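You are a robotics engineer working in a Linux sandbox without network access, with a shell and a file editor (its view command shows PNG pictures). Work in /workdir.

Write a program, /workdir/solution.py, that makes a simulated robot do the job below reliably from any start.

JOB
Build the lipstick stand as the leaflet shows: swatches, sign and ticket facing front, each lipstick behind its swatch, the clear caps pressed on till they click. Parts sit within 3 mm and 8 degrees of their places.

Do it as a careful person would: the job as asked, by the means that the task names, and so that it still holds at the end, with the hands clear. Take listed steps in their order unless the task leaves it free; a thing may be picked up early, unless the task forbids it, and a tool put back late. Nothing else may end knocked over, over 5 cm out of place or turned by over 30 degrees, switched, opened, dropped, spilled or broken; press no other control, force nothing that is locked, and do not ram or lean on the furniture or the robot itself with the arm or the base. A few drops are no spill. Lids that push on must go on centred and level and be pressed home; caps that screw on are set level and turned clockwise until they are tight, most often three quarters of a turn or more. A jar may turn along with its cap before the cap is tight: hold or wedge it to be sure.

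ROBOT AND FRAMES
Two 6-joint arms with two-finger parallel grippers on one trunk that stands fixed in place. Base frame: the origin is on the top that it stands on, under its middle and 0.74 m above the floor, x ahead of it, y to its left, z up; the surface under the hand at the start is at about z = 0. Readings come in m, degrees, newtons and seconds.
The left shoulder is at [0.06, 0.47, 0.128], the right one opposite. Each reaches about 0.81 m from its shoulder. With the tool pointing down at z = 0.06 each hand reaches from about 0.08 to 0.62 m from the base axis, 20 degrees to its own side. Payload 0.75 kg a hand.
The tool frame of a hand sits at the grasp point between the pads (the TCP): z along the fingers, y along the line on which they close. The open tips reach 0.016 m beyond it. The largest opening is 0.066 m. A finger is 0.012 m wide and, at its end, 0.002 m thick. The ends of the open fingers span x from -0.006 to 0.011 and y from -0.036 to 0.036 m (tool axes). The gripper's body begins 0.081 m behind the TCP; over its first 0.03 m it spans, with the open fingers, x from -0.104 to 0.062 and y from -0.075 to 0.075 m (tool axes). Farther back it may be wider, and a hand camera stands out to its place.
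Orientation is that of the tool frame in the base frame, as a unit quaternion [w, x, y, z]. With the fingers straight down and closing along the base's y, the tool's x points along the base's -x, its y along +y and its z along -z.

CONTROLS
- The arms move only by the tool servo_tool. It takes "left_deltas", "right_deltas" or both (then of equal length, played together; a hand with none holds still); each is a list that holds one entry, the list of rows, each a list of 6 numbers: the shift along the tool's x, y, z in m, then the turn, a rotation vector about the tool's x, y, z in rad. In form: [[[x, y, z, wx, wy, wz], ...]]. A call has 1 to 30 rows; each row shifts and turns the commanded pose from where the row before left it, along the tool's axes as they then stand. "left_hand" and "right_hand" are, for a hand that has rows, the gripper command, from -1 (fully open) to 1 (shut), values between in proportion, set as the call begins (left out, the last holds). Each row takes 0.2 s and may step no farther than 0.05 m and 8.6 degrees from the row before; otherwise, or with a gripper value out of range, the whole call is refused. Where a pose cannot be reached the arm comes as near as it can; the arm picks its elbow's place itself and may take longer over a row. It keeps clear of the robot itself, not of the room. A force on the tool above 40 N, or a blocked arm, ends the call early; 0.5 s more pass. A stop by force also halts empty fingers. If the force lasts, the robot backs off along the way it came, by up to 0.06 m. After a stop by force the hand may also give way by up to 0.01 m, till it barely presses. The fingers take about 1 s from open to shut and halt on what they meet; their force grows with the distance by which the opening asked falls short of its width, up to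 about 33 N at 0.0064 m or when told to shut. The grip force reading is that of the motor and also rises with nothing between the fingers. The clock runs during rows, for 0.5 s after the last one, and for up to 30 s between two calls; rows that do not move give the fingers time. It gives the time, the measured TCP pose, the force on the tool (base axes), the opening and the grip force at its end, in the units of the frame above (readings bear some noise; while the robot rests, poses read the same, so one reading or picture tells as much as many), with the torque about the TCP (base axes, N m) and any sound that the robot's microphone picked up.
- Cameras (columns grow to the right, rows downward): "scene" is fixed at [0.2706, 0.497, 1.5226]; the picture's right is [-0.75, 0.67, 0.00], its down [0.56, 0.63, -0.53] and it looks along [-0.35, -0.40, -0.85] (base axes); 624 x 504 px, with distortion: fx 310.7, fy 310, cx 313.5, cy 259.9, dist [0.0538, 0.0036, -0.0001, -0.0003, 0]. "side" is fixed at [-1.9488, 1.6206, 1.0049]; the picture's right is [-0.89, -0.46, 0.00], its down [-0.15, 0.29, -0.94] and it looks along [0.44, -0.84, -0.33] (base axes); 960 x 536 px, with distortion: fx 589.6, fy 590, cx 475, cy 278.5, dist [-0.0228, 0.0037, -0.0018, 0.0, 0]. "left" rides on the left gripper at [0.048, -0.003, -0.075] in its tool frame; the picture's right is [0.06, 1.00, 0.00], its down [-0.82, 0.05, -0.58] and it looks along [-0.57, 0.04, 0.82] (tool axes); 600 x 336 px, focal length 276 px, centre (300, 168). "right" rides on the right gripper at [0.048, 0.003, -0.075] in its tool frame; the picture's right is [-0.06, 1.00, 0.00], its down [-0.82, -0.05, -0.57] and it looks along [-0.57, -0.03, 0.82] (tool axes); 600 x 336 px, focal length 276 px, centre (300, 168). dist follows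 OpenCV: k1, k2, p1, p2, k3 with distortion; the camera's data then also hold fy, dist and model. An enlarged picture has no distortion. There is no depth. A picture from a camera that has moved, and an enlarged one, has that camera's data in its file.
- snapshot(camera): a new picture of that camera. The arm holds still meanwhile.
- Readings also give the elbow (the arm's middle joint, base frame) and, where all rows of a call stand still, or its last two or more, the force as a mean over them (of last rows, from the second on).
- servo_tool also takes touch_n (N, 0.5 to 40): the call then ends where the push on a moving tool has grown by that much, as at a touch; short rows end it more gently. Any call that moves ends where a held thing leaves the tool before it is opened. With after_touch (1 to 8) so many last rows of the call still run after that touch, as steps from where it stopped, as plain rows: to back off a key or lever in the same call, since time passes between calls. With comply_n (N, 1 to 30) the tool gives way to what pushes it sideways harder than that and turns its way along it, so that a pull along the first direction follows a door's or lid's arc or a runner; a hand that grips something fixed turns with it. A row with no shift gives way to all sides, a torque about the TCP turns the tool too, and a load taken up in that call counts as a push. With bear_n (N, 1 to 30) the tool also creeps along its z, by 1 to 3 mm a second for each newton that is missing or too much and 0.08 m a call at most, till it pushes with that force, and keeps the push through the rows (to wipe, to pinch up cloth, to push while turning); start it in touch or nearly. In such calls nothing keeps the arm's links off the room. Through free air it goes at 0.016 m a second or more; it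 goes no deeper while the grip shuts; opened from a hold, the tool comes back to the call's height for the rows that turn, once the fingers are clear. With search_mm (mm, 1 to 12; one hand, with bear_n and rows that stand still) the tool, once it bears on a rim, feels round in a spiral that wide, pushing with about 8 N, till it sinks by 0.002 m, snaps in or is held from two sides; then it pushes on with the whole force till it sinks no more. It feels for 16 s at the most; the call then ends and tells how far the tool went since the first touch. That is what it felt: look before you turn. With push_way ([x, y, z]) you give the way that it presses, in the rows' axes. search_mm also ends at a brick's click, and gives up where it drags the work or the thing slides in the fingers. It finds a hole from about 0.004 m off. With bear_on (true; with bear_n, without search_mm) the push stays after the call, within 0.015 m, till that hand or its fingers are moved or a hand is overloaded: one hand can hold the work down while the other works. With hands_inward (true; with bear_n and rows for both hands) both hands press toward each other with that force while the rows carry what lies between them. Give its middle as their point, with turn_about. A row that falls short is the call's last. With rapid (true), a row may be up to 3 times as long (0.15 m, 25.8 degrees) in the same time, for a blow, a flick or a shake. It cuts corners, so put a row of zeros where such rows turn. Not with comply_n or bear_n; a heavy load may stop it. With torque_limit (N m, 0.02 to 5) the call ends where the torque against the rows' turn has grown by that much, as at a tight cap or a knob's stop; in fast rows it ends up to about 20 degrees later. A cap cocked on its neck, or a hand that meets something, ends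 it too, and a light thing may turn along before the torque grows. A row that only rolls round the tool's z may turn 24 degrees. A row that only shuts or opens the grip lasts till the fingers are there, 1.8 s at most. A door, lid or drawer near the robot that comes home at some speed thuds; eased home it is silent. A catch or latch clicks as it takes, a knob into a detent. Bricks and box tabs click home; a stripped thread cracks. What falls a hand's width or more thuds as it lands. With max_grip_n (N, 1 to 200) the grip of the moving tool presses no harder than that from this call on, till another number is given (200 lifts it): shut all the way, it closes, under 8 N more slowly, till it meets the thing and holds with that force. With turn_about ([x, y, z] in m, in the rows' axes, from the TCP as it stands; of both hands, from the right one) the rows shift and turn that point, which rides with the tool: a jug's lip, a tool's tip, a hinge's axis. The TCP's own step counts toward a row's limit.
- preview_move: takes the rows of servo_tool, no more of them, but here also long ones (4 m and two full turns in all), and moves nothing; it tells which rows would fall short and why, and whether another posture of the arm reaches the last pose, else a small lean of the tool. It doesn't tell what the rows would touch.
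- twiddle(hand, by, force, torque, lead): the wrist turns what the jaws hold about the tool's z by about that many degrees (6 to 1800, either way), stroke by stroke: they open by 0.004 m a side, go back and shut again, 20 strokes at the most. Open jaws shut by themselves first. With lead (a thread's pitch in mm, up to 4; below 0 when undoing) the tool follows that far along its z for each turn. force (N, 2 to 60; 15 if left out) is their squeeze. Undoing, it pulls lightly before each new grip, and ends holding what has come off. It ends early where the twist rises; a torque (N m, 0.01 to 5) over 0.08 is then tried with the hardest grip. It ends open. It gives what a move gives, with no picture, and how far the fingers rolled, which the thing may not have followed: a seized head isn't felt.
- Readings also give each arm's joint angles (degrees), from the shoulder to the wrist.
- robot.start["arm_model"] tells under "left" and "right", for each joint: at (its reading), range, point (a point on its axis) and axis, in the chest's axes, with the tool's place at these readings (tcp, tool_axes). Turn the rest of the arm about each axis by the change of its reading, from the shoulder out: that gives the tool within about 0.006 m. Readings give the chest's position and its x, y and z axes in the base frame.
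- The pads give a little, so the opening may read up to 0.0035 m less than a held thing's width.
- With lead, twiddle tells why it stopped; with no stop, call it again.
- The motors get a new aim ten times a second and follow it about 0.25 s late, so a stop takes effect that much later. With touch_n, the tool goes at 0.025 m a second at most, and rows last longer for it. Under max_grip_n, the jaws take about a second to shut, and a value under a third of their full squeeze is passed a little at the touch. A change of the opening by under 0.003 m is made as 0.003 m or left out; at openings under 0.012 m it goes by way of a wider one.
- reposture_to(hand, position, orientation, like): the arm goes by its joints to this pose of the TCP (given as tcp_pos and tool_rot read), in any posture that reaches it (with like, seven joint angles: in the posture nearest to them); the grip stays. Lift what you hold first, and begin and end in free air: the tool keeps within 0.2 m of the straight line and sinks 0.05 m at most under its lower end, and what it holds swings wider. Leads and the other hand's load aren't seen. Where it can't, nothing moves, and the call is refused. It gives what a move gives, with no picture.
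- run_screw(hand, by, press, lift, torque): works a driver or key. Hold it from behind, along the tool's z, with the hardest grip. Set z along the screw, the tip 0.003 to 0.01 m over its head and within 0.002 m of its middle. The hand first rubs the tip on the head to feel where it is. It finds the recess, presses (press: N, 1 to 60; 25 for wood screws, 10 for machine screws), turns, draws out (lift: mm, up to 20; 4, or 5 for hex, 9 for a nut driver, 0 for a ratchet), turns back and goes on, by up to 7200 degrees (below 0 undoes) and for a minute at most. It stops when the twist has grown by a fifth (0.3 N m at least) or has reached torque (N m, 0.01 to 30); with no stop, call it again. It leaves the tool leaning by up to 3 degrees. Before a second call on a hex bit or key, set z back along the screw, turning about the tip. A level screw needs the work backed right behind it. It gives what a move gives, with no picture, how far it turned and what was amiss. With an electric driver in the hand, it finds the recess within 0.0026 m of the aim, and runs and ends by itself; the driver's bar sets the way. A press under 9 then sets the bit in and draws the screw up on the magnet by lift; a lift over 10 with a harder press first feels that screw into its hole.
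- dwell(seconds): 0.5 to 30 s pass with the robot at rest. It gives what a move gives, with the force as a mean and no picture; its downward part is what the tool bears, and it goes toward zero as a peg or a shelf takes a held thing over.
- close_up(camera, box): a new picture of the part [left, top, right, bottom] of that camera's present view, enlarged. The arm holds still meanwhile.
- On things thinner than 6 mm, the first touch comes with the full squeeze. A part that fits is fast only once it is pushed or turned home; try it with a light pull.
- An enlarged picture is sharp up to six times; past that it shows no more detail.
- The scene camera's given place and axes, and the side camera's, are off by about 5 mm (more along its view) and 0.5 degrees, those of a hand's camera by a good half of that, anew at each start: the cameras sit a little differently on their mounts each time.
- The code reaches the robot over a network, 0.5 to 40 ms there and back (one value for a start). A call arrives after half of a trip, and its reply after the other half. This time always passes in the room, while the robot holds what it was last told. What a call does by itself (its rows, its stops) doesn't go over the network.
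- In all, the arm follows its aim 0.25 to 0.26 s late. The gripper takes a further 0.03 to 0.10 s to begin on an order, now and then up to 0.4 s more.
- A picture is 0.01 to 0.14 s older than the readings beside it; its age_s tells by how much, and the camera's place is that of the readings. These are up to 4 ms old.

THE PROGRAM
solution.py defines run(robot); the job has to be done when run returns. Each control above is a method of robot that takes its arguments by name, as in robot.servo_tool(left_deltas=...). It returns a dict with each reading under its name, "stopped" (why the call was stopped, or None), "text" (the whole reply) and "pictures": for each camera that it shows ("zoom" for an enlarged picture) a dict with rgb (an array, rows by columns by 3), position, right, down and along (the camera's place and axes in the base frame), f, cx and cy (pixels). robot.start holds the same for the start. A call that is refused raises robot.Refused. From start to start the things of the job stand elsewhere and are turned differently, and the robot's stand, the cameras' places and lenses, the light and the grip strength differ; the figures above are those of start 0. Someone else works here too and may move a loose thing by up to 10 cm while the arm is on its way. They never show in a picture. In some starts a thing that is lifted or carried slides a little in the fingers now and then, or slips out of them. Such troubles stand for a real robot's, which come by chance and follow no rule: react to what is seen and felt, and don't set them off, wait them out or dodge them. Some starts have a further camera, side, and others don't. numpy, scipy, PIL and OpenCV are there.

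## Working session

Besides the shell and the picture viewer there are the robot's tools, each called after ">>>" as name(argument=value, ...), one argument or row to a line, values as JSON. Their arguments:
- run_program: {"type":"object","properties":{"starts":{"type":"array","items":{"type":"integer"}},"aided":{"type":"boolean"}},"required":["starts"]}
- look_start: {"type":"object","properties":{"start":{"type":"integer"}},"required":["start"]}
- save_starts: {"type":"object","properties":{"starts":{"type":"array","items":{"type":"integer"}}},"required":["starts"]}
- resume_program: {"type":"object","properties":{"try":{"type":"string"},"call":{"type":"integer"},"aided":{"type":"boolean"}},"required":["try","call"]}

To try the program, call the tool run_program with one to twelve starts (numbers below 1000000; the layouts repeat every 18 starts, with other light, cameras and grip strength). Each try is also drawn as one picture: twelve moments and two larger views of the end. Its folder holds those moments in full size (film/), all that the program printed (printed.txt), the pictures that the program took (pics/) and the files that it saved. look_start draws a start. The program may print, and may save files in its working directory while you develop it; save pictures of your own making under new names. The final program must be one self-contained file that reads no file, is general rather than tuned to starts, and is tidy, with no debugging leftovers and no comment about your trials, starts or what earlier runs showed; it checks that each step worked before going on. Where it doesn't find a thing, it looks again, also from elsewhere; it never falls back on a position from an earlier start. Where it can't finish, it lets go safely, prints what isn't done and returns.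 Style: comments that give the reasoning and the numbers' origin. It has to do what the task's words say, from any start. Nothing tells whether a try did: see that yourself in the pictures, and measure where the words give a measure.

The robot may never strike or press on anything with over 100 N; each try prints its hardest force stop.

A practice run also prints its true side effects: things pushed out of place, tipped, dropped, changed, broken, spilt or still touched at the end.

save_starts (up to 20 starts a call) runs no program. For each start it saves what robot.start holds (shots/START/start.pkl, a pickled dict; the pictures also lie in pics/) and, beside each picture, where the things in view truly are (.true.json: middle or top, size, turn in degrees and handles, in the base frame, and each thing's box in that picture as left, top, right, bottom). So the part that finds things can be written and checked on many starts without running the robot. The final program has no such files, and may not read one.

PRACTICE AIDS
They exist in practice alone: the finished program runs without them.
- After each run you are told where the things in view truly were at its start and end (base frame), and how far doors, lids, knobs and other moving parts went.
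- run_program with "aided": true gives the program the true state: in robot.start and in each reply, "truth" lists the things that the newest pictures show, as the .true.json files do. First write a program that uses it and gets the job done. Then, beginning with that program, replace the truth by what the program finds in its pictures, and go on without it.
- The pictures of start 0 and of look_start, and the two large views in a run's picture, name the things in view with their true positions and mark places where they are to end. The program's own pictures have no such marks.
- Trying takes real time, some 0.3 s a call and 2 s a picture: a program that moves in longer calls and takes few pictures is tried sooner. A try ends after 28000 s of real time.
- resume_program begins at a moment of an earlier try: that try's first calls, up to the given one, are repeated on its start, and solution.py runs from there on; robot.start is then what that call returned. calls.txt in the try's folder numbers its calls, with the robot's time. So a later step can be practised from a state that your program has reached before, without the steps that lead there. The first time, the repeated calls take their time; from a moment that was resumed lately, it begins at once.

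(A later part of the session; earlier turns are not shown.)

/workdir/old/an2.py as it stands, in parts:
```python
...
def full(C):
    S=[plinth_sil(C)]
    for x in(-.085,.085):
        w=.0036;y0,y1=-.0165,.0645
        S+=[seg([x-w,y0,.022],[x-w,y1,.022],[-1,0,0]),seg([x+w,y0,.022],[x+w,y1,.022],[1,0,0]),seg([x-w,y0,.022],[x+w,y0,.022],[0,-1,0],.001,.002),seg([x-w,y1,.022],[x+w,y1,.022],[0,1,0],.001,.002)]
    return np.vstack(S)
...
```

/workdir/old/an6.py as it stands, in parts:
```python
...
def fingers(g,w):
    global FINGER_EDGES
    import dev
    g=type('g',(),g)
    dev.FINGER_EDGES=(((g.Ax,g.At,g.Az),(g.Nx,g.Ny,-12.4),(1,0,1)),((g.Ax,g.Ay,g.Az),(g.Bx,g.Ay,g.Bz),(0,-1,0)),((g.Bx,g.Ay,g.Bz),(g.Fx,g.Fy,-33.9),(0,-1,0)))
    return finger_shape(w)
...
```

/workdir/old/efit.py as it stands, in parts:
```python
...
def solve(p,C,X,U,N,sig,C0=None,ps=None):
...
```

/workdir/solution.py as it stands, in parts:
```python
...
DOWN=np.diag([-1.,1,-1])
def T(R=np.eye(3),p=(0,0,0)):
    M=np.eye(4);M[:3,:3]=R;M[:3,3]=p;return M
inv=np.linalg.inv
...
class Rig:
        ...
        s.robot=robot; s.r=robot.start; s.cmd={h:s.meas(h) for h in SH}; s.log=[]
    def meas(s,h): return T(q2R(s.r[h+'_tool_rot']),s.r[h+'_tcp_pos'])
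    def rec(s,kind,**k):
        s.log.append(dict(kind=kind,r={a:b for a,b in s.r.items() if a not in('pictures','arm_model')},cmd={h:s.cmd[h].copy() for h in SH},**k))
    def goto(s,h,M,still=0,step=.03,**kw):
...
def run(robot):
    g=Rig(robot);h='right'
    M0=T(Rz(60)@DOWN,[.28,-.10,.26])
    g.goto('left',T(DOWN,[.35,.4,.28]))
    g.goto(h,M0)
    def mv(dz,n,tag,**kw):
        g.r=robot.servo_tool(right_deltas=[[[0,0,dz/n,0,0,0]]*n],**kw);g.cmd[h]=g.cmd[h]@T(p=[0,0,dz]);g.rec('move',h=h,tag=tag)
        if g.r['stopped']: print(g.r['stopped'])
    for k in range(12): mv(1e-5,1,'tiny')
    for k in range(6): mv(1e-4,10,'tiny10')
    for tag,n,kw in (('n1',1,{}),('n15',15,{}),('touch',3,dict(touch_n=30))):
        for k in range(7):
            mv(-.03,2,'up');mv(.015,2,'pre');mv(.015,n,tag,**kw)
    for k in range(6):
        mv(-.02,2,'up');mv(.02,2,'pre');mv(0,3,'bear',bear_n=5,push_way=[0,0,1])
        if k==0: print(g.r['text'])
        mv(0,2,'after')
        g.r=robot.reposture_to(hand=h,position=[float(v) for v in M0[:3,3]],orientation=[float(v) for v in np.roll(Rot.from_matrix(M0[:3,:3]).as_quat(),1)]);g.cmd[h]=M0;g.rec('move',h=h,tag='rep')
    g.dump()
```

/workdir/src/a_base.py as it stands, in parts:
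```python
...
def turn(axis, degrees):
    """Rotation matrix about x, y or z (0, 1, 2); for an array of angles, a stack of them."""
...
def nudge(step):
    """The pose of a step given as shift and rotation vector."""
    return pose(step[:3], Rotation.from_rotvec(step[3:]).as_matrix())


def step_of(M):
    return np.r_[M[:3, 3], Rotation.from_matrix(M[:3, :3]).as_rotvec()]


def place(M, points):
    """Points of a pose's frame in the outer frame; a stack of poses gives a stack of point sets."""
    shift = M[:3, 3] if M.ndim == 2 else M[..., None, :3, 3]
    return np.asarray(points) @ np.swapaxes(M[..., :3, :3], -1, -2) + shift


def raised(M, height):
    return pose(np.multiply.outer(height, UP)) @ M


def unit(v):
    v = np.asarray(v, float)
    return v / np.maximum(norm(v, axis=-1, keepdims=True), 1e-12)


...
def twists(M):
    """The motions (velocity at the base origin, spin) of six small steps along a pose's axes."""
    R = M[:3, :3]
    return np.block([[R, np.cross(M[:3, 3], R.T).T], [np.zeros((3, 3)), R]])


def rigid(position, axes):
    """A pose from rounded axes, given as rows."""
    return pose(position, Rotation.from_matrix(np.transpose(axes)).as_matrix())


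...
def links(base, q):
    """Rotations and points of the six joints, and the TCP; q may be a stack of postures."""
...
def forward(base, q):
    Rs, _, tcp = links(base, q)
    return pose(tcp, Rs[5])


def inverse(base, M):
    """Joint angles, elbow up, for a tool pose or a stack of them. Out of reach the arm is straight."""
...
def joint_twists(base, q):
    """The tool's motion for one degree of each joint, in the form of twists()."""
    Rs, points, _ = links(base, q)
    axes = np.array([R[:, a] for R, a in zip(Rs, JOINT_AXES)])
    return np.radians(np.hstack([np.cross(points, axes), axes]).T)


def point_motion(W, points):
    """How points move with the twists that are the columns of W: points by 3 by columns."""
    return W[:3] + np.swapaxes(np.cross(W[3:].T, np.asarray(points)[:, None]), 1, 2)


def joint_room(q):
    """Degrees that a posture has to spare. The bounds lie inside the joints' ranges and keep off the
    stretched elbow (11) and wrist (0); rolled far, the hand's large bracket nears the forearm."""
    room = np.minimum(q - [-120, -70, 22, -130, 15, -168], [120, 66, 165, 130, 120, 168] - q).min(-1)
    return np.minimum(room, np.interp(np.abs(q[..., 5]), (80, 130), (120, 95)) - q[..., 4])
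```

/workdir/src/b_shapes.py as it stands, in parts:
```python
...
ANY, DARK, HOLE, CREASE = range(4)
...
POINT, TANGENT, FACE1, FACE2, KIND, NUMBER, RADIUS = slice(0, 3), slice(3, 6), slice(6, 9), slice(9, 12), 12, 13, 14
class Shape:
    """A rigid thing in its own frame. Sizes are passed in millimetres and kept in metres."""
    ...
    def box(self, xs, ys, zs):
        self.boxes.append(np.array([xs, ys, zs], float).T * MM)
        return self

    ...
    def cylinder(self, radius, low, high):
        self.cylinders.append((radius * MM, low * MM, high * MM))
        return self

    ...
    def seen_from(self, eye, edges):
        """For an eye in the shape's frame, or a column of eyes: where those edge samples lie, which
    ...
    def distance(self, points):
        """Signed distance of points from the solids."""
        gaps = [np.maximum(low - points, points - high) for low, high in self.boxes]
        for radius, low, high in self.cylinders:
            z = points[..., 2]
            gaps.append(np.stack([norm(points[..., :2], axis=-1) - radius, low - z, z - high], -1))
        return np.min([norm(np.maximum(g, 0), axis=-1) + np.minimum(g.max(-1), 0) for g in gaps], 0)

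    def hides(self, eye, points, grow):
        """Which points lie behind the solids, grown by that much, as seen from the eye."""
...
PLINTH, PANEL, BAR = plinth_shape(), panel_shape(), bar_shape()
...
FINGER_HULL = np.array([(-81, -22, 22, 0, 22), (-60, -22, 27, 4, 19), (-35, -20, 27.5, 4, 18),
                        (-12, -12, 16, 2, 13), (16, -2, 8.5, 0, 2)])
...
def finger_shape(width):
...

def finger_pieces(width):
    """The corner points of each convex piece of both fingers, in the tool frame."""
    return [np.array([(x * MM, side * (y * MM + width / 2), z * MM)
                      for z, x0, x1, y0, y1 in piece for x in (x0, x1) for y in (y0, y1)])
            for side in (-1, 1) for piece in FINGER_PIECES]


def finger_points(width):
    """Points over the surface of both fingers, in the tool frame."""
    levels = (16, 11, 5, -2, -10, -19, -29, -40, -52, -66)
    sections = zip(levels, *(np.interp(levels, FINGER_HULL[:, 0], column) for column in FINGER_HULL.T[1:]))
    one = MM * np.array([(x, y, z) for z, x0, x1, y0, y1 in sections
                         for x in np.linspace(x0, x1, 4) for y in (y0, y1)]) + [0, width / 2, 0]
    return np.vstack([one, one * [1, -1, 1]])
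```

View /workdir/tmp/m.png

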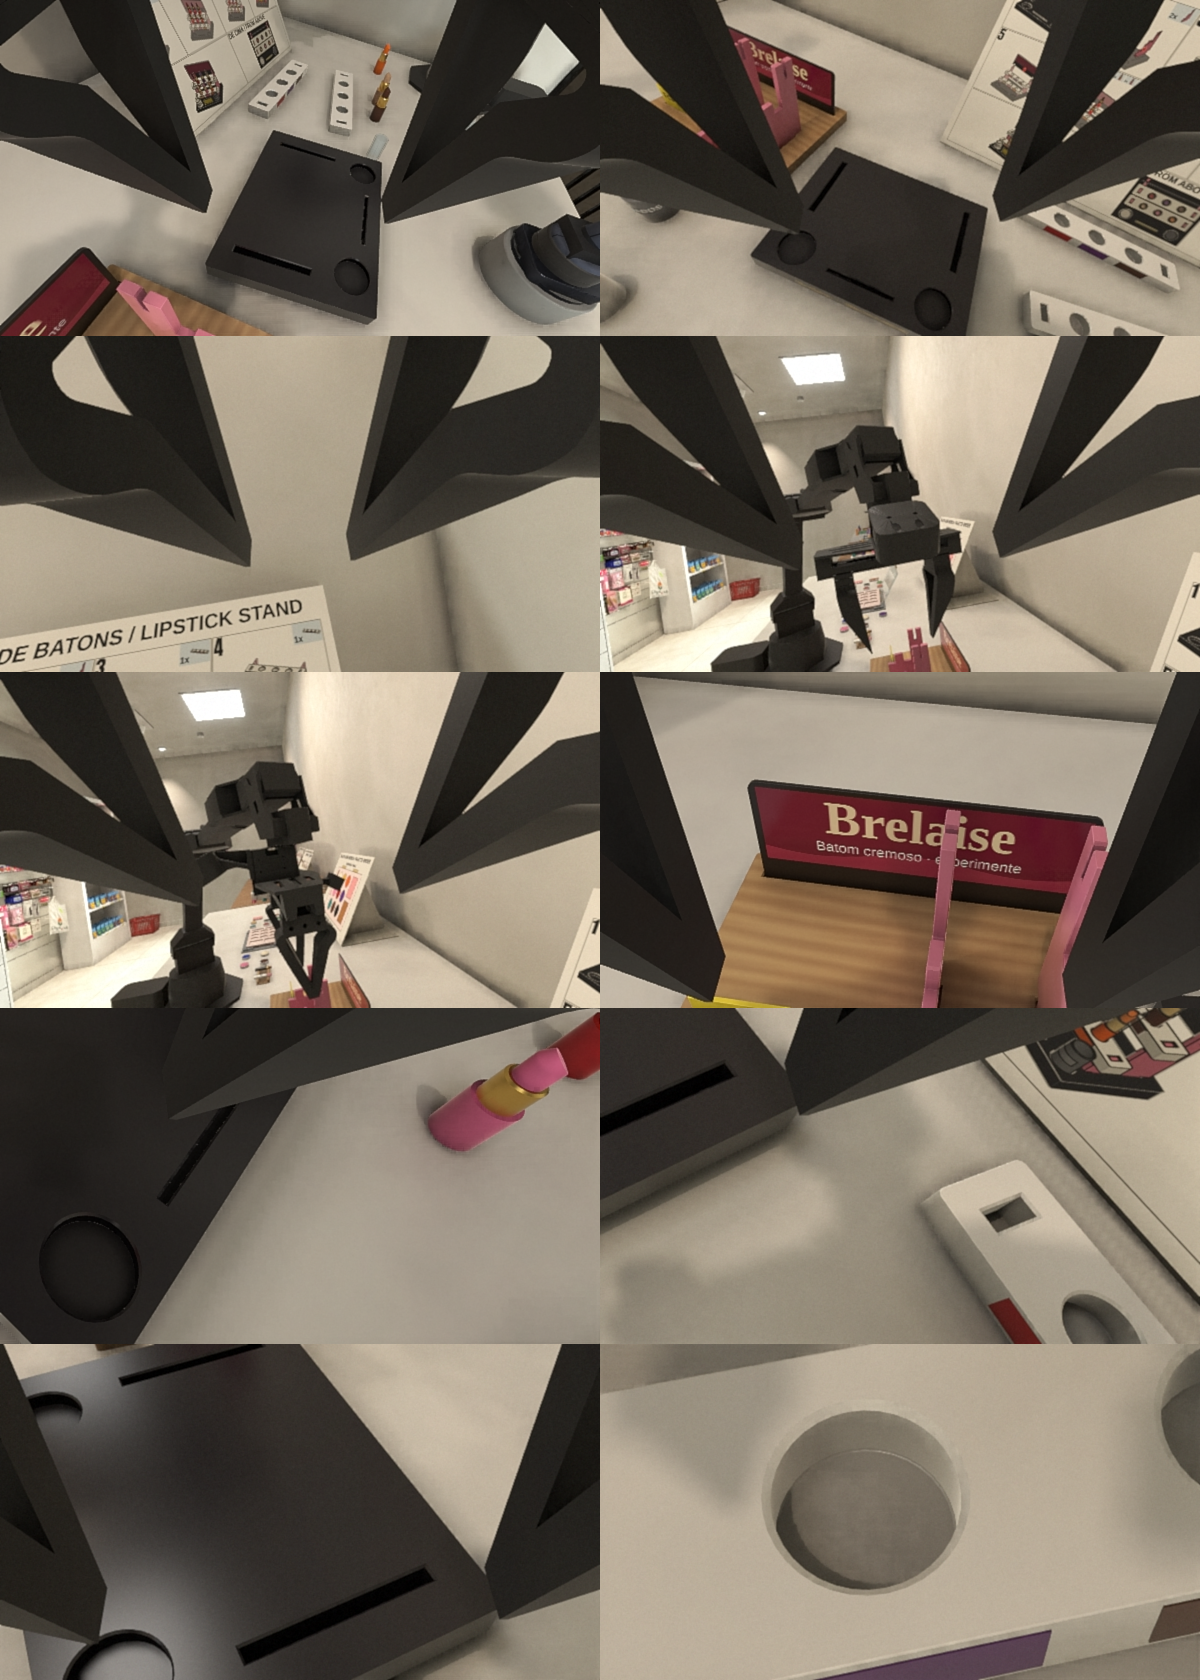

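```bash
cd /workdir && cat > src/c_filter.py <<'EOF'
# ----------------------------------------------------------------------------------------------
# The filter: what is known of the arms' errors and the parts' poses
# ----------------------------------------------------------------------------------------------
def spread(shift_mm, turn_degrees):
    """Standard deviations of a pose, as six numbers."""
    return np.r_[np.ones(3) * shift_mm * MM, np.radians(np.ones(3) * turn_degrees)]


class Filter:
    """One covariance over blocks of unknowns; each block keeps its own estimate and takes steps."""

    def __init__(self):
        self.P = np.zeros((0, 0))
        self.blocks = []

    def add(self, block, sigma):
        n, k = len(self.P), len(sigma)
        block.index = slice(n, n + k)
        self.P = np.pad(self.P, (0, k))
        self.blocks.append(block)
        self.forget(block.index, sigma)

    def forget(self, index, sigma):
        self.P[index, :] = self.P[:, index] = 0
        self.P[index, index] = np.diag(np.square(sigma))

    def columns(self, index, values):
        W = np.zeros((6, len(self.P)))
        W[:, index] = values
        return W

    def step(self, dx):
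        for block in self.blocks:
            block.step(dx[block.index])

    def whiten(self, W):
        """For a motion W dx: L and K with motion = L z and dx = K z, z being standard normal."""
        values, vectors = np.linalg.eigh(W @ self.P @ W.T)
        root = np.sqrt(np.maximum(values, 1e-14))
        return vectors * root, self.P @ W.T @ vectors / root

    def narrow(self, K, information):
        self.P -= K @ (np.eye(6) - inv(np.eye(6) + information)) @ K.T
        self.P = (self.P + self.P.T) / 2

    def between(self, a, b):
        """The covariance of one frame's pose against another's, as a twist."""
        W = a.motion() - b.motion()
        return W @ self.P @ W.T

    def save(self):
        return self.P.copy(), [(block, dict(vars(block))) for block in self.blocks]

    def restore(self, saved):
        self.P, self.blocks = saved[0].copy(), [block for block, _ in saved[1]]
        for block, state in saved[1]:
            vars(block).update(state)


def doubt(covariance, points):
    """The largest level standard deviation among points, for a twist's covariance or a stack of them."""
    J = point_motion(np.eye(6), points)[:, :2]
    return np.sqrt(np.einsum("pai,...ij,paj->...p", J, covariance, J).max(-1))


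class Frame:
    """A pose that rides on a parent: a part on the table, on the stand or in a hand, or a camera."""

    def __init__(self, filter_, local, sigma, parent=None):
        self.filter, self.local, self.parent = filter_, local, parent
        filter_.add(self, sigma)

    def step(self, dx):
        if dx.any():
            self.local = self.local @ nudge(dx)

    def pose(self):
        return self.local if self.parent is None else self.parent.pose() @ self.local

    def motion(self):
        """How the frame moves with each unknown of the filter."""
        W = self.filter.columns(self.index, twists(self.pose()))
        return W if self.parent is None else W + self.parent.motion()

    def put(self, local, sigma, parent=None):
        """Starts the estimate afresh."""
        self.local, self.parent = local, parent
        self.filter.forget(self.index, sigma)

    def loosen(self, sigma, about=None):
        """Allows for a small unseen move, along the frame's own axes or those of another pose."""
        A = np.diag(sigma) if about is None else np.linalg.solve(twists(self.pose()), twists(about)) * sigma
        self.filter.P[self.index, self.index] += A @ A.T

    def hand_to(self, parent, relabel=np.eye(4)):
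        """Lets the frame ride on another parent, keeping what is known of its place. A part that
        looks alike when turned may have its axes relabelled by such a turn."""
        world, W = self.pose() @ relabel, self.motion()
        if parent is not None:
            W = W - parent.motion()
        F = np.eye(len(self.filter.P))
        F[self.index] = np.linalg.solve(twists(world), W)
        self.filter.P = F @ self.filter.P @ F.T
        self.local, self.parent = (world if parent is None else inv(parent.pose()) @ world), parent


class Part(Frame):
    """A part of the stand. Below the height sunk it is hidden in the rack that it comes in."""

    def __init__(self, filter_, name, shape, local, sigma, sunk=-1.0):
        super().__init__(filter_, local, sigma)
        self.name, self.shape, self.sunk = name, shape, sunk


def tool_reading(reply, hand):
    return pose(reply[hand + "_tcp_pos"], Rotation.from_quat(np.roll(reply[hand + "_tool_rot"], -1)).as_matrix())


def camera_reading(data):
    return rigid(data["position"], [data["right"], data["down"], data["along"]])


class Tool:
    """The true pose of a hand. It differs from the reading as if each joint's zero were off by
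    degrees and the shoulder by millimetres; what is left, the slop, changes as the joints turn."""
    ZERO, SLOP = np.array([1.5, 1.5, 1.5, 3.0, 2.0, 5.0]), np.full(6, 0.06)

    def __init__(self, filter_, hand, start):
        self.filter, self.hand, self.errors = filter_, hand, np.zeros(12)
        self.q, self.width = inverse(SHOULDER[hand], tool_reading(start, hand)), start[hand + "_width"]
        filter_.add(self, np.r_[self.ZERO, self.SLOP])
        self.stand = Frame(filter_, SHOULDER[hand], spread(5, 0.5))
        self.lens = {key: start["pictures"][hand][key] for key in ("f", "cx", "cy", "rgb")}
        self.mount = inv(tool_reading(start, hand)) @ camera_reading(start["pictures"][hand])
        self.camera = Frame(filter_, self.mount, spread((2.5, 2.5, 4.5), 0.4), self)

    def step(self, dx):
        self.errors = self.errors + dx

    def true_joints(self, q=None):
        return (self.q if q is None else q) + self.errors[:6] + self.errors[6:]

    def pose(self, q=None):
        return forward(self.stand.local, self.true_joints(q))

    def motion(self, q=None):
        J = joint_twists(self.stand.local, self.true_joints(q))
        return self.filter.columns(self.index, np.hstack([J, J])) + self.stand.motion()

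    def joints_for(self, M):
        """What the motors read when the tool truly has that pose."""
        return inverse(self.stand.local, M) - self.true_joints(0)

    def note(self, reading):
        q = inverse(SHOULDER[self.hand], reading)
        keep = np.exp(-np.abs(q - self.q) / 10)
        P, slop = self.filter.P, slice(self.index.stop - 6, self.index.stop)
        P[slop] *= keep[:, None]
        P[:, slop] *= keep
        P[slop, slop] += np.diag(self.SLOP ** 2 * (1 - keep ** 2))
        self.q, self.errors = q, self.errors * np.r_[np.ones(6), keep]


# ----------------------------------------------------------------------------------------------
# Fitting edges to a picture
# ----------------------------------------------------------------------------------------------
def in_sight(eyes, points, edges, part, solids):
    """Which edge samples of a part no solid hides. Solids are triples of owner, shape and pose."""
    free = points[..., 2] > part.sunk
    for owner, shape, M in solids:
        if not shape.clear:
            back = inv(M)
            hidden = shape.hides(place(back, eyes), place(back, points), -0.3 * MM if owner is part else MM)
            free &= ~hidden | ((edges[:, KIND] == HOLE) & (owner is part))
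    return free


class Picture:
    """A picture of a hand camera. Its pose follows what the filter learns later about the arm."""

    def __init__(self, data, tool, fixed_solids=()):
        self.rgb = data["rgb"].astype(np.float32)
        self.f, self.centre = data["f"], np.array([data["cx"], data["cy"]])
        self.size = np.array(self.rgb.shape[1::-1])
        self.tool, self.q, self.width, self.fixed_solids = tool, tool.q, tool.width, list(fixed_solids)
        self.mask_fingers()

    def mask_fingers(self):
        self.fingers = np.zeros(self.rgb.shape[:2], np.uint8)
        for piece in finger_pieces(self.width):
            hull = cv2.convexHull(self.project(piece, self.tool.camera.local).astype(np.int32))
            cv2.fillConvexPoly(self.fingers, hull, 1)
        self.fingers = cv2.dilate(self.fingers, np.ones((2 * int(self.f / 110) + 3,) * 2, np.uint8))

    def pose(self):
        return self.tool.pose(self.q) @ self.tool.camera.local

    def motion(self):
        return self.tool.motion(self.q) + self.tool.filter.columns(self.tool.camera.index, twists(self.pose()))

    def project(self, points, camera=None):
        Y = place(inv(self.pose() if camera is None else camera), points)
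        return self.f * Y[..., :2] / np.maximum(Y[..., 2:], 0.01) + self.centre

    def lookup(self, image, pixels, outside=0):
        """The image's values at a table of pixel places."""
        p = np.clip(pixels - 0.5, -9, 9999).astype(np.float32)
        return cv2.remap(image, p[..., 0], p[..., 1], cv2.INTER_LINEAR, borderValue=(outside,) * 3)

    def shows(self, pixels):
        """Which of a table of pixel places are inside the picture and clear of the fingers."""
        return self.lookup(self.fingers, pixels, 1) == 0

    def edge_strength(self, pixels, normals, kinds, reach):
        """Across each edge sample: offsets, the contrast there, and how much it counts as that edge."""
        offsets = np.arange(-reach - 1, reach + 1.1, 0.5)
        line = pixels[:, None] + offsets[:, None] * normals[:, None]
        along = (normals[:, ::-1] * [1, -1])[:, None]
        colour = np.mean([self.lookup(self.rgb, line + k * along) for k in (-2, -1, 0, 1, 2)], 0)
        change = colour[:, 4:] - colour[:, :-4]
        grey = change.mean(-1)
        contrast = np.sqrt(grey ** 2 + 2 * ((change - grey[..., None]) ** 2).mean(-1))
        contrast = np.where((kinds == DARK)[:, None], grey, np.where((kinds == HOLE)[:, None], -grey, contrast))
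        # Noise and shading grow with the brightness, so contrast counts relative to it.
        relative = np.maximum(contrast, 0) / (0.05 * np.minimum(colour[:, 4:], colour[:, :-4]).mean(-1) + 2)
        peak = np.zeros_like(contrast, bool)
        peak[:, 1:-1] = (contrast[:, 1:-1] >= contrast[:, :-2]) & (contrast[:, 1:-1] > contrast[:, 2:])
        inside = ((line > 3) & (line < self.size - 3)).all(-1)[:, 2:-2]
        return offsets[2:-2], contrast, peak * inside * relative ** 2 / (relative ** 2 + 2), line[:, 2:-2]


class EdgeFit:
    """Fits the edges of a part, or of the camera's own fingers, to one picture, within what the
    filter holds possible."""

    def __init__(self, picture, frame, solids=()):
        self.picture, self.frame, self.filter = picture, frame, frame.filter
        self.own_fingers = frame is picture.tool
        M, eye = frame.pose(), picture.pose()[:3, 3]
        if self.own_fingers:
            self.samples = finger_shape(picture.width).edges
        else:
            edges = frame.shape.edges.copy()
            edges[:, POINT], facing, crease = frame.shape.seen_from(place(inv(M), eye), edges)
            edges[crease, KIND] = CREASE
            points = place(M, edges[:, POINT])
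            facing &= picture.shows(picture.project(points)[None])[0]
            if facing.any():
                facing &= in_sight(eye, points, edges, frame, [*solids, *picture.fixed_solids])
            self.samples = edges[facing]
        self.outline = self.samples[:, KIND] != CREASE
        self.seen, self.support, self.z = self.outline.sum() >= 12, 0.0, np.zeros(6)

    def linearise(self):
        """Pixels and outward normals of the samples, and their shift in pixels per unit of z."""
        picture, s, M = self.picture, self.samples, self.frame.pose()
        C = picture.pose()
        X = place(M, s[:, POINT])
        pixels = picture.project(X, C)
        tangent = unit(picture.project(X + 1e-4 * s[:, TANGENT] @ M[:3, :3].T, C) - pixels)
        normals = tangent[:, ::-1] * [1, -1]
        Y = place(inv(C), X)
        self.scale = picture.f / Y[:, 2]
        grad = (self.scale[:, None] * np.c_[normals, -(normals * Y[:, :2]).sum(1) / Y[:, 2]]) @ C[:3, :3].T
        out = (s[:, FACE2] + s[:, FACE1] * (s[:, KIND, None] != HOLE)) @ M[:3, :3].T
        sign = np.where((grad * out).sum(1) < 0, -1.0, 1.0)[:, None]
        return pixels, normals * sign, np.hstack([grad, np.cross(X, grad)]) * sign @ self.L

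    def profiles(self, reach):
        pixels, normals, J = self.linearise()
        offsets, contrast, merit, line = self.picture.edge_strength(pixels, normals, self.samples[:, KIND], reach)
        if not self.own_fingers:
            merit = merit * self.picture.shows(line)
        return J, offsets, contrast, merit.astype(np.float32)

    def move_to(self, z):
        self.filter.step(self.K @ (z - self.z))
        self.z = z

    def search(self):
        """Finds the pose at which most outline samples meet an edge, by ever closer random draws."""
        wander = norm(self.linearise()[2], axis=1).max()
        reach = int(np.clip(3.5 * wander, 3, 80))
        J, offsets, _, merit = self.profiles(reach)
        keep = np.flatnonzero(self.outline)
        keep = keep[::len(keep) // 150 + 1]
        J, merit, rng = J[keep], merit[keep], np.random.default_rng(0)
        draws, blur = self.z + 1.2 * rng.standard_normal((1500, 6)), max(0.45 * min(wander, 20), 0.7)
        while True:
            bell = np.exp(-0.5 * (np.arange(-int(6 * blur), int(6 * blur) + 1) / (2 * blur)) ** 2)
            padded = np.pad(merit, ((0, 0), (len(bell) // 2,) * 2))
            near = functools.reduce(np.maximum, (b * padded[:, k:k + len(offsets)] for k, b in enumerate(bell)))
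            near[:, [0, -1]] = 0
            at = np.clip(np.rint(2 * ((draws - self.z) @ J.T + reach)).astype(int), 0, len(offsets) - 1)
            score = near[np.arange(len(J)), at].mean(1) - 0.002 * (draws ** 2).sum(1)
            best = draws[np.argsort(-score)[:40]]
            if blur <= 0.7:
                return self.move_to(best[0])
            blur = max(0.75 * blur, 0.7)
            jitter = np.linalg.cholesky(inv(2 * np.eye(6) + J.T @ J / len(J) / blur ** 2 * 3))
            draws = np.vstack([best, np.repeat(best, 25, 0) + rng.standard_normal((1000, 6)) @ jitter.T])

    def refine(self, reach):
        """Least squares on the nearest edges; returns the information that they give on z."""
        J, offsets, contrast, merit = self.profiles(reach + 1)
        k = np.clip((merit * np.exp(-0.5 * (offsets / reach * 1.5) ** 2)).argmax(1), 1, len(offsets) - 2)
        i = np.arange(len(k))
        a, b, c = contrast[i, k - 1], contrast[i, k], contrast[i, k + 1]
        found = offsets[k] + 0.25 * np.clip((a - c) / np.minimum(a - 2 * b + c, -1e-6), -2, 2)
        merit, numbers = merit[i, k], self.samples[:, NUMBER].astype(int)
        # The samples of one edge share an error (bevels, blur) of about 0.15 mm and 0.2 px.
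        shared = (0.2 + 0.15 * MM * self.scale) * np.where(self.outline, 1, 2)
        variance = 0.3 ** 2 + np.bincount(numbers)[numbers] * shared ** 2
        width, z = shared + 0.15 * reach, self.z
        for _ in range(8):
            miss = found - J @ (z - self.z)
            weight = merit * (merit > 0.15) / variance / (1 + (miss / (1.5 * width)) ** 2) ** 2
            information = J.T @ (J * weight[:, None])
            z = z + np.linalg.solve(information + np.eye(6), J.T @ (weight * miss) - z)
        self.move_to(z)
        self.agrees = (np.abs(miss) < 2 * width) & (merit > 0.2)
        self.support = self.agrees[self.outline].mean()
        return information

    def run(self, least=0.5):
        """True, with the filter updated, if that share of the outline lies on edges."""
        if not self.seen:
            return False
        saved = self.filter.save()
        self.L, self.K = self.filter.whiten(self.frame.motion() - self.picture.motion())
        self.search()
        for reach in (4, 2, 2):
            information = self.refine(int(reach * max(1, self.scale.mean() * 0.3 * MM)))
        if self.support < least or norm(self.z) > 6:
            self.filter.restore(saved)
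            return False
        self.filter.narrow(self.K, information)
        return True

EOF
python - <<'EOF'
import re
p='/workdir/src/b_shapes.py';s=open(p).read()
s=s.replace('''def finger_pieces(width):''','''def finger_sections(levels):
    return zip(levels, *(np.interp(levels, FINGER_HULL[:, 0], column) for column in FINGER_HULL.T[1:]))


def hand_shape(width):
    """The hand as solids, for the other arm to keep off and to look past."""
    s = Shape().box((-27, 27), (-78, 78), (-116, -81)).box((27, 66), (-17, 17), (-110, -67))
    s.box((-111, 0), (-39, 39), (-160, -99)).cylinder(42, -240, -110)
    sections, half = list(finger_sections((16, 9, 1, -9, -21, -36, -81))), width / MM / 2
    for (top, _, _, inner, _), (bottom, x0, x1, _, outer) in zip(sections, sections[1:]):
        s.box((x0, x1), (half + inner, half + outer), (bottom, top))
        s.box((x0, x1), (-half - outer, -half - inner), (bottom, top))
    return s


def finger_pieces(width):''')
s=s.replace('''    levels = (16, 11, 5, -2, -10, -19, -29, -40, -52, -66)
    sections = zip(levels, *(np.interp(levels, FINGER_HULL[:, 0], column) for column in FINGER_HULL.T[1:]))
''','''    sections = finger_sections((16, 11, 5, -2, -10, -19, -29, -40, -52, -66))
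''')
open(p,'w').write(s)
EOF
python -c "
import pickle
st=pickle.load(open('/workdir/shots/0/start.pkl','rb'))
print({k:v for k,v in st['pictures']['left'].items() if k!='rgb'}); print(st.keys()); print(st['arm_model']['right'])
L=pickle.load(open('/workdir/runs/006_start0/log.pkl','rb'))
print([{k:v for k,v in e['pic'].items() if k!='rgb'} for e in L if e['kind']=='pic'][31]); print(L[0]['r']['text'])
"; grep -n "close_up\|snap(" runs/006_start0/solution.py | head -5; head -5 runs/006_start0/calls.txt; python --version
```

```text
{'position': array([ 0.2408, -0.0103,  0.2887]), 'right': array([-0.0556,  0.9983,  0.016 ]), 'down': array([0.8204, 0.0365, 0.5707]), 'along': array([ 0.5692,  0.0449, -0.821 ]), 'f': 275.5, 'cx': 300.0, 'cy': 168.0, 'age_s': 0.05}
dict_keys(['stopped', 'text', 'clock', 'left_tcp_pos', 'left_tool_rot', 'left_contact_force', 'left_wrist_torque', 'left_width', 'left_grip_force', 'left_joint angles', 'left_elbow', 'right_tcp_pos', 'right_tool_rot', 'right_contact_force', 'right_wrist_torque', 'right_width', 'right_grip_force', 'right_joint angles', 'right_elbow', 'chest position', 'chest axes', 'pictures', 'arm_model'])
{'at': [37.34, -5.36, 0.0, 80.92, 0.01, 105.28, 37.17], 'range': [[-175.0, 175.0], [-104.0, 70.0], [0.0, 0.0], [2.0, 178.0], [-175.0, 175.0], [-105.0, 126.0], [-175.0, 175.0]], 'point': [[0.06, -0.47, -0.048], [0.06, -0.47, 0.0], [0.06, -0.47, 0.0], [0.0848, -0.4511, 0.3043], [0.2388, -0.3336, 0.3542], [0.3158, -0.2748, 0.3791], [0.3146, -0.2758, 0.2744]], 'axis': [[0.0, 0.0, 1.0], [-0.6065, 0.7951, 0.0], [0.0, 0.0, 0.0], [-0.6065, 0.7951, 0.0], [0.7699, 0.5874, 0.2494], [-0.6066, 0.795, 0.0001], [-0.0117, -0.0088, -0.9999]], 'slides': [False, False, False, False, False, False, False], 'tcp': [0.3136, -0.2766, 0.1794], 'tool_axes':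 [[-0.9999, -0.0022, 0.0109], [-0.0023, 1.0, -0.0088], [-0.0109, -0.0088, -0.9999]]}
{'position': array([0.2878, 0.421 , 0.1991]), 'right': array([ 0.9982,  0.0562, -0.0186]), 'down': array([ 0.0473, -0.5693,  0.8208]), 'along': array([ 0.0356, -0.8202, -0.571 ]), 'f': 550.9, 'cx': 300.0, 'cy': 336.0, 'age_s': 0.037}
clock: 4.4
left_tcp_pos: [0.4154, 0.4203, 0.2494]
left_tool_rot: [-0.005, -0.174, 0.985, -0.006]
left_contact_force: [-5.9, 0.2, -3.8]
left_mean force: [-6.16, 0.86, -4.36]
left_wrist_torque: [0.07, -0.11, 0.0]
left_width: 0.066
left_grip_force: 0.1
left_joint angles: [7.4, 0.3, 0.0, 85.7, 0.9, 94.5, 27.5]
left_elbow: [0.1199, 0.4621, 0.4279]
right_tcp_pos: [0.3134, -0.2762, 0.3074]
right_tool_rot: [-0.006, -0.001, 1.0, -0.004]
right_contact_force: [-0.9, 0.4, -1.8]
right_mean force: [-0.87, -0.45, -0.58]
right_wrist_torque: [-0.03, -0.02, -0.01]
right_width: 0.066
right_grip_force: 0.0
right_joint angles: [37.3, -5.4, 0.0, 80.9, 0.1, 105.3, 37.2]
right_elbow: [0.085, -0.4511, 0.4319]
left joints allow a turn about the tool's z of: [200.0, -140.0]
chest position: [0.0002, -0.0, 0.1278]
chest axes: [[1.0, 0.0, 0.0], [0.0, 1.0, 0.0], [0.0, 0.0, 1.0]]
50:    def snap(s,h,box=None,name=''):
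51:        r=s.robot.snapshot(camera=h) if box is None else s.robot.close_up(camera=h,box=box)
70:        g.snap(h,None,name)
71:        for b in boxes: g.snap(h,b,name)
83:        go('left',T(Rz(yaw)@DOWN,[.30,.05,.22])); g.snap('right',None,'grip'); g.snap('right',[190,0,410,280],'grip')
1 4.4 s servo_tool
2 8.3 s servo_tool
3 10.9 s servo_tool
4 12.7 s servo_tool
5 12.7 s snapshot
Python 3.13.15
```

```bash
cd /workdir && wc -l src/* && tail -20 src/c_filter.py && grep -n "def hand_shape" -A12 src/b_shapes.py && cat src/*.py > tmp/all.py && python -c "
exec(open('tmp/all.py').read()); print(len(PANEL.edges),len(PANEL.skin),len(hand_shape(.03).boxes),finger_points(.03).shape)"
```

```text
  150 src/a_base.py
  256 src/b_shapes.py
  339 src/c_filter.py
  745 total
        self.move_to(z)
        self.agrees = (np.abs(miss) < 2 * width) & (merit > 0.2)
        self.support = self.agrees[self.outline].mean()
        return information

    def run(self, least=0.5):
        """True, with the filter updated, if that share of the outline lies on edges."""
        if not self.seen:
            return False
        saved = self.filter.save()
        self.L, self.K = self.filter.whiten(self.frame.motion() - self.picture.motion())
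        self.search()
        for reach in (4, 2, 2):
            information = self.refine(int(reach * max(1, self.scale.mean() * 0.3 * MM)))
        if self.support < least or norm(self.z) > 6:
            self.filter.restore(saved)
            return False
        self.filter.narrow(self.K, information)
        return True

231:def hand_shape(width):
232-    """The hand as solids, for the other arm to keep off and to look past."""
233-    s = Shape().box((-27, 27), (-78, 78), (-116, -81)).box((27, 66), (-17, 17), (-110, -67))
234-    s.box((-111, 0), (-39, 39), (-160, -99)).cylinder(42, -240, -110)
235-    sections, half = list(finger_sections((16, 9, 1, -9, -21, -36, -81))), width / MM / 2
236-    for (top, _, _, inner, _), (bottom, x0, x1, _, outer) in zip(sections, sections[1:]):
237-        s.box((x0, x1), (half + inner, half + outer), (bottom, top))
238-        s.box((x0, x1), (-half - outer, -half - inner), (bottom, top))
239-    return s
240-
241-
242-def finger_pieces(width):
243-    """The corner points of each convex piece of both fingers, in the tool frame."""
588 114 15 (160, 3)
```

```bash
cd /workdir && cat > src/d_motion.py <<'EOF'
# ----------------------------------------------------------------------------------------------
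# Moving the arms
# ----------------------------------------------------------------------------------------------
class Stuck(Exception):
    """A step can't be done in the way that was tried."""


FULLY_OPEN = 0.066
# On its way a hand keeps this far from everything, since it trails its aim by up to a centimetre,
# and this high over the table, where somebody may have moved a lipstick (68 mm).
MARGIN, HEADROOM = 18 * MM, 80 * MM
LEVER = np.radians([0.5, 0.5, 0.4, 0.15, 0.22, 0.12])  # about how far a degree of each joint moves the hand
FOREARM_SHAPE = Shape().cylinder(36, -35, 300)
UPPER_ARM_SHAPE = Shape().cylinder(42, 0, 325).box((0, 90), (-35, 35), (270, 330))
PARK = {"left": pose((0.30, 0.45, 0.27), DOWN), "right": pose((0.33, -0.45, 0.29), DOWN)}


class Arm(Tool):
    """Takes a tool to true poses. A joint stops short of its aim by a sag under gravity and by a
    play that friction leaves toward the side it came from; both are learnt as it moves."""
    SAG, PLAY = np.array([0, 1.0, 0.55, 0, 0, 0]), np.array([0.18, 0.8, 0.55, 0.2, 0.25, 0.2])
    LEAST_STEP = np.array([0.02, 0.02, 0.03, 0.05, 0.05, 0.1])

    def __init__(self, cell, hand):
        super().__init__(cell.filter, hand, cell.robot.start)
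        self.cell, self.held, self.side = cell, None, np.zeros(6)
        self.lag = np.c_[-self.SAG, self.PLAY]
        self.lag_doubt = np.array([np.diag([0.3, 0.3 * play]) ** 2 for play in self.PLAY])
        self.lose_track()

    @property
    def other(self):
        return next(arm for arm in self.cell.arms if arm is not self)

    # -- clearance -----------------------------------------------------------------------------
    def solids(self):
        Rs, points, _ = links(self.stand.local, self.true_joints())
        return [(self, hand_shape(self.width), self.pose()), (self, FOREARM_SHAPE, pose(points[2], Rs[2])),
                (self, UPPER_ARM_SHAPE, pose(points[1], Rs[1]))]

    def clearance(self, Q, width=None, load=None, ignore=()):
        """For a stack of postures: the gap to everything else, and the height over the table.
        The load is given by points in the tool frame; left out, it is the held part."""
        if load is None:
            load = place(self.held.local, self.held.shape.skin) if self.held else np.zeros((0, 3))
        Rs, joints, tcp = links(self.stand.local, self.true_joints(Q))
        fine = np.vstack([finger_points(self.width if width is None else width), load])
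        forearm = [joints[2] + Rs[2][..., 2] * along for along in np.linspace(0, FOREARM, 9)]
        upper_arm = [joints[1] + Rs[1][..., 2] * along for along in (0.22, 0.26, UPPER_ARM)]
        points = np.concatenate([place(pose(tcp, Rs[5]), np.vstack([fine, HAND_BALLS[:, :3]])),
                                 np.stack(forearm + upper_arm, 1)], 1)
        radii = np.r_[np.zeros(len(fine)), HAND_BALLS[:, 3] + 4 * MM, [0.038] * 9, [0.027] * 3]
        gaps = np.full(points.shape[:2], 0.05)
        for owner, shape, M in self.cell.solids(self, self.held, *ignore):
            local, (low, high) = place(inv(M), points), shape.bounds
            near = np.maximum(low - local, local - high).max(-1) < gaps + radii
            gaps[near] = np.minimum(gaps[near], shape.distance(local[near]) - (near * radii)[near])
        heights = (points[..., 2] - radii).min(1)
        return np.minimum(gaps.min(1), heights), heights

    def route(self, goal):
        """The shortest free chain of straight joint moves over a few sampled postures, or None.
        The margins shrink toward the two ends to what these have themselves."""
        ends = np.array([self.q, goal])
        tools, (end_gaps, end_heights) = self.pose(ends), self.clearance(ends)
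        least_room = min(joint_room(ends).min(), 0) - 1

        def free(Q):
            M = self.pose(Q)[:, None]
            away = (norm((M - tools)[..., :3, 3] * [1, 1, 0.3], axis=-1)
                    + 0.05 * norm((M - tools)[..., :3, :3], axis=(-1, -2)))
            gaps, heights = self.clearance(Q)
            return ((gaps >= np.minimum(MARGIN, (end_gaps - 2 * MM + 0.3 * away).min(1)))
                    & (heights >= np.minimum(HEADROOM, (end_heights - 2 * MM + 0.6 * away).min(1)))
                    & (joint_room(Q) > least_room))

        steps = np.array([0.02, 0.04, 0.07, 0.11, 0.16, 0.22])
        backed = [M @ pose(-np.outer(steps[:4], UP)) for M in tools]
        lifted = self.joints_for(np.vstack([*backed, *(raised(M, steps) for M in tools)]))
        drawn = (np.linspace(*lifted[[-8, -2]], 120)
                 + self.cell.rng.standard_normal((120, 6)) * [20, 14, 18, 20, 20, 30])
        nodes = np.vstack([ends, lifted[free(lifted)], drawn[free(drawn)][:40]])
        costs = norm((nodes[:, None] - nodes) * LEVER, axis=-1) + 0.03
        tested = set()
        while len(tested) < 250:
            before = dijkstra(costs, indices=0, return_predecessors=True)[1]
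            if before[1] < 0:
                break
            chain = [1]
            while chain[0]:
                chain.insert(0, before[chain[0]])
            for a, b in zip(chain, chain[1:]):
                if (a, b) not in tested:
                    tested.add((a, b))
                    if not free(np.linspace(nodes[a], nodes[b], int(costs[a, b] / 0.01))).all():
                        costs[a, b] = costs[b, a] = 0
                        break
            else:
                return nodes[chain]
        return None

    # -- commands ------------------------------------------------------------------------------
    def lose_track(self):
        """Rows count from the robot's own aim, which isn't told at the start or after a stop."""
        self.command, self.tracked = forward(SHOULDER[self.hand], self.q + self.lag[:, 0]), False
        self.lag_doubt[:, 0, 0] += self.PLAY ** 2

    def regain_track(self):
        """Sets the aim outright, a little over where the hand is."""
        self.command = raised(forward(SHOULDER[self.hand], self.q + self.lag[:, 0]), 5 * MM)
        quaternion = np.roll(Rotation.from_matrix(self.command[:3, :3]).as_quat(), 1)
        self.cell.call("reposture_to", hand=self.hand, position=self.command[:3, 3].tolist(),
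                       orientation=quaternion.tolist(), like=self.cell.reply[self.hand + "_joint angles"])
        self.lag_doubt[:, 0, 0] += self.PLAY ** 2
        self.tracked = True

    def aim(self):
        return inverse(SHOULDER[self.hand], self.command)

    def play_aims(self, aims, **options):
        """Sends the joints' aims as rows, none over 45 mm or 8 degrees (the limits are 50 and 8.6)."""
        rows = []
        for aim in aims:
            target = forward(SHOULDER[self.hand], aim)
            step = step_of(inv(self.command) @ target)
            count = int(max(norm(step[:3]) / 0.045, np.degrees(norm(step[3:])) / 8)) + 1
            for left in range(count, 0, -1):
                row = step_of(inv(self.command) @ target) / left
                rows.append(row.tolist())
                self.command = self.command @ nudge(row)
        for k in range(0, len(rows), 30):
            reply = self.cell.call("servo_tool", **{self.hand + "_deltas": [rows[k:k + 30]]}, **options)
            if reply["stopped"]:
                self.lose_track()
                raise Stuck(f"the {self.hand} arm was stopped: {reply['stopped']}")

    def follow(self, postures, free=True):
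        """Goes through postures, aiming each joint beyond them by its lag. Only a move through
        free air teaches anything about that lag."""
        start, q, aims = self.q, self.q, [self.aim()]
        for posture in postures:
            moving = np.abs(posture - q) > self.LEAST_STEP
            self.side, q = np.where(moving, np.sign(posture - q), self.side), np.where(moving, posture, q)
            aims.append(np.where(moving, q + self.lag[:, 0] + self.side * self.lag[:, 1], aims[-1]))
        self.play_aims(aims[1:])
        # The sag changes with the posture, by about a degree over a hundred.
        self.lag_doubt[:, 0, 0] += (0.02 + 0.3 * norm((q - start) * LEVER) * (0.5 + self.SAG)) ** 2
        if free:
            self.learn_lag(q != start)

    def learn_lag(self, moved):
        h = np.c_[np.ones(6), self.side]
        Ph = np.einsum("jab,jb->ja", self.lag_doubt, h)
        gain = Ph * (moved / ((Ph * h).sum(1) + 0.06 ** 2))[:, None]
        self.lag = self.lag + gain * (self.aim() - self.q - (self.lag * h).sum(1))[:, None]
        self.lag_doubt = self.lag_doubt - gain[:, :, None] * Ph[:, None]

    def travel(self, goal):
        """Goes to a posture round all that is known, the other arm making way if it has to."""
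        if not self.tracked and self.clearance(self.q[None])[0][0] > 0.03:
            self.regain_track()
        chain = self.route(goal)
        if chain is None and not self.other.held:
            self.other.park()
            chain = self.route(goal)
        if chain is None:
            raise Stuck(f"the {self.hand} arm finds no free way")
        postures = []
        for a, b in zip(chain, chain[1:]):  # each leg eases in and out, so that no corner is cut
            count = int(norm((b - a) * LEVER) / 0.022) + 2
            postures += [a + (b - a) * (1 - np.cos(np.pi * k / count)) / 2 for k in range(1, count + 1)]
        self.follow(postures)

    def park(self):
        goal = self.joints_for(PARK[self.hand])
        if np.abs(goal - self.q).max() > 5:
            self.travel(goal)

    def slide(self, M, free=True, pace=8 * MM):
        """Goes to a true pose in a straight line, at that pace for each row."""
        start = self.pose()
        step = step_of(inv(start) @ M)
        count = int(max(norm(step[:3]), 0.15 * norm(step[3:])) / pace) + 1
        self.follow([self.joints_for(start @ nudge(step * k / count)) for k in range(1, count + 1)], free)

    def miss(self, M, points):
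        """How far points that ride with the tool are from where that pose would have them."""
        return place(self.pose(), points) - place(M, points)

    def settle(self, M, points, tolerance, tries=5):
        """Corrects till those points are within the tolerance sideways, and twice that in height."""
        for _ in range(tries):
            if (norm(self.miss(M, points) * [1, 1, 0.5], axis=1) < tolerance).all():
                break
            self.follow([self.joints_for(M)])

    def grip(self, width, **options):
        """Opens to that width, or shuts; the command runs from 1 (shut) to -1 (fully open)."""
        command = 1 - 2 * min(width, FULLY_OPEN) / FULLY_OPEN
        self.cell.call("servo_tool", **{self.hand + "_deltas": [[[0.0] * 6] * 4], self.hand + "_hand": command},
                       **options)

    def viewpoints(self, centres, distances, elevations, count=1500):
        """Random free postures that have one of the centres in the picture's half without fingers."""
        draw = functools.partial(self.cell.rng.uniform, size=count)
        level = np.array([[0.0, 0, 1], [1, 0, 0], [0, 1, 0]])  # looking along x; the picture is upside down
        R = turn(2, draw(0, 360)) @ turn(1, draw(*elevations)) @ level @ turn(2, draw(-25, 25))
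        eyes = self.cell.rng.choice(np.atleast_2d(centres), count) - R[..., 2] * draw(*distances)[:, None]
        tools = pose(eyes, R @ turn(0, draw(-20, -8))) @ inv(self.camera.local)
        Q = self.joints_for(tools)
        Q = Q[joint_room(Q) > 4][:300]
        gaps, heights = self.clearance(Q)
        return Q[(gaps > MARGIN + 4 * MM) & (heights > HEADROOM)]

EOF
cat > src/e_cell.py <<'EOF'
# ----------------------------------------------------------------------------------------------
# The work cell: both arms, the parts and what stands around them
# ----------------------------------------------------------------------------------------------
def fixtures():
    """What never moves, roomily: the walls ahead and to the right, the two arms' feet, the mast
    that leans back between them, and the shop's things to the left of the work."""
    foot = Shape().cylinder(110, 0, 30).cylinder(75, 0, 180)
    return [(None, Shape().box((690, 900), (-900, 900), (0, 900)), pose()),
            (None, Shape().box((-900, 900), (-900, -575), (0, 900)), pose()),
            (None, Shape().box((170, 700), (440, 900), (0, 70)).box((440, 700), (460, 900), (0, 280)), pose()),
            (None, Shape().cylinder(62, 0, 125), pose()),
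            (None, Shape().cylinder(40, 0, 700), pose((0, 0, 0.08), turn(1, -12))),
            *((None, foot, pose((*SHOULDER[hand][:2, 3], 0))) for hand in HANDS)]


LEAFLET = Shape().box((0, 60), (-480, 50), (0, 335))  # from its foot up; it leans back by over 30 degrees
UNEXPLORED = Shape().box((0, 600), (-560, 440), (0, 135))  # no part stands higher than the racked panels


class Cell:
    def __init__(self, robot):
        self.robot, self.reply, self.rng = robot, robot.start, np.random.default_rng(0)
        self.filter, self.parts, self.fixtures = Filter(), [], fixtures()
        self.leaflet_foot, self.explored = 0.44, False
        self.arms = [Arm(self, hand) for hand in HANDS]

    def call(self, control, **arguments):
        reply = getattr(self.robot, control)(**arguments)
        if "left_tcp_pos" in reply:
            self.reply = reply
            for arm in self.arms:
                arm.note(tool_reading(reply, arm.hand))
                arm.width = reply[arm.hand + "_width"]
        return reply

    def part_solids(self):
        return [(part, part.shape, part.pose()) for part in self.parts]

    def solids(self, *without):
        """All that an arm has to keep off, but for what those owners have."""
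        solids = self.fixtures + [(None, LEAFLET, pose((self.leaflet_foot, 0, 0), turn(1, 30)))]
        if not self.explored:
            solids = solids + [(None, UNEXPLORED, pose())]
        solids += [s for arm in self.arms if arm not in without for s in arm.solids()]
        return solids + [s for s in self.part_solids() if s[0] not in without]

    def picture(self, arm, points=None, wander=0.0):
        """A picture of that hand's camera. Given points, it is enlarged to them, but only so far
        that what may lie off by the wander stays within the reach of an EdgeFit."""
        wide, box = Picture(arm.lens, arm), None
        if points is not None:
            pixels = np.clip(wide.project(points), 0, wide.size)
            blur = wide.f * wander / norm(points - wide.pose()[:3, 3], axis=1).min()
            share = max(((np.ptp(pixels, axis=0) + 16 + 6 * blur) / wide.size).max(), blur / 14, 1 / 4)
            if share < 0.85:
                half = share * wide.size / 2
                middle = np.clip((pixels.min(0) + pixels.max(0)) / 2, half, wide.size - half)
                box = np.rint(np.r_[middle - half, middle + half]).astype(int).tolist()
        reply = self.call("close_up", camera=arm.hand, box=box) if box else self.call("snapshot", camera=arm.hand)
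        data = reply["pictures"]["zoom" if box else arm.hand]
        arm.note(camera_reading(data) @ inv(arm.mount))
        return Picture(data, arm, arm.other.solids())

    def fit(self, picture, frame, least=0.5):
        fit = EdgeFit(picture, frame, self.part_solids())
        fit.passed = fit.run(least)
        if frame is picture.tool:
            picture.mask_fingers()
        return fit

    def examine(self, arm, parts, points):
        """Fits those parts to one picture of the points; returns the fits."""
        wander = max(doubt(self.filter.between(part, arm.camera), points) for part in parts)
        picture = self.picture(arm, points, wander)
        return [self.fit(picture, part) for part in parts]

    def promise(self, arm, Q, part, focus):
        """The information on a part's pose that each posture's picture of the focus would give."""
        cameras, wide = arm.pose(Q) @ arm.camera.local, Picture(arm.lens, arm)
        M, edges, eyes = part.pose(), part.shape.edges[::2], cameras[:, None, :3, 3]
        points, facing, crease = part.shape.seen_from(place(inv(M), eyes), edges)
        points, centre = place(M, points), focus.mean(0)
        seen = facing & wide.shows(wide.project(points, cameras))
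        seen &= norm(points - centre, axis=-1) < norm(focus - centre, axis=1).max() + 15 * MM
        seen &= in_sight(eyes, points, edges, part, self.part_solids() + arm.other.solids())
        across = unit(np.cross(points - eyes, edges[:, TANGENT] @ M[:3, :3].T))
        J = np.concatenate([across, np.cross(points, across)], -1)
        numbers = edges[:, NUMBER].astype(int)
        error = (0.15 * MM + 0.3 * norm(points - eyes, axis=-1) / (2 * wide.f)) * np.where(crease, 4, 1)
        return np.einsum("nk,nki,nkj->nij", seen / error ** 2 / (np.bincount(numbers)[numbers] + 2), J, J)

    def best_view(self, arm, part, against, points, focus, tried):
        """The posture whose picture would best tell how a part's points stand against another
        frame. Directions that were tried count less, as their errors would only be repeated."""
        centre = focus.mean(0)
        extent = norm(focus - centre, axis=1).max()
        Q = arm.viewpoints(centre, (0.11 + 0.6 * extent, 0.2 + 1.2 * extent), (12, 70))
        if not len(Q):
            return None
        Q = Q[:120]
        A = twists(pose(centre))
        loose, arm_alone = (inv(A * spread(*s) ** 2 @ A.T) for s in ((20, 10), (0.7, 0.25)))
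        host = self.promise(arm, Q, against, focus) if isinstance(against, Part) else 0
        view = inv(self.promise(arm, Q, part, focus) + loose) + inv(host + arm_alone)
        known = self.filter.between(part, against) + A * spread(0.3, 0.2) ** 2 @ A.T
        cost = np.log(doubt(inv(inv(known) + inv(view)), points)) + 0.25 * norm((Q - arm.q) * LEVER, axis=1)
        sights = unit((arm.pose(Q) @ arm.camera.local)[:, :3, 3] - centre)
        for eye in tried:
            cost += 0.5 * np.exp(-(norm(sights - unit(eye - centre), axis=1) / 0.5) ** 2)
        return Q[cost.argmin()]

EOF
```

```text
(no output)
```

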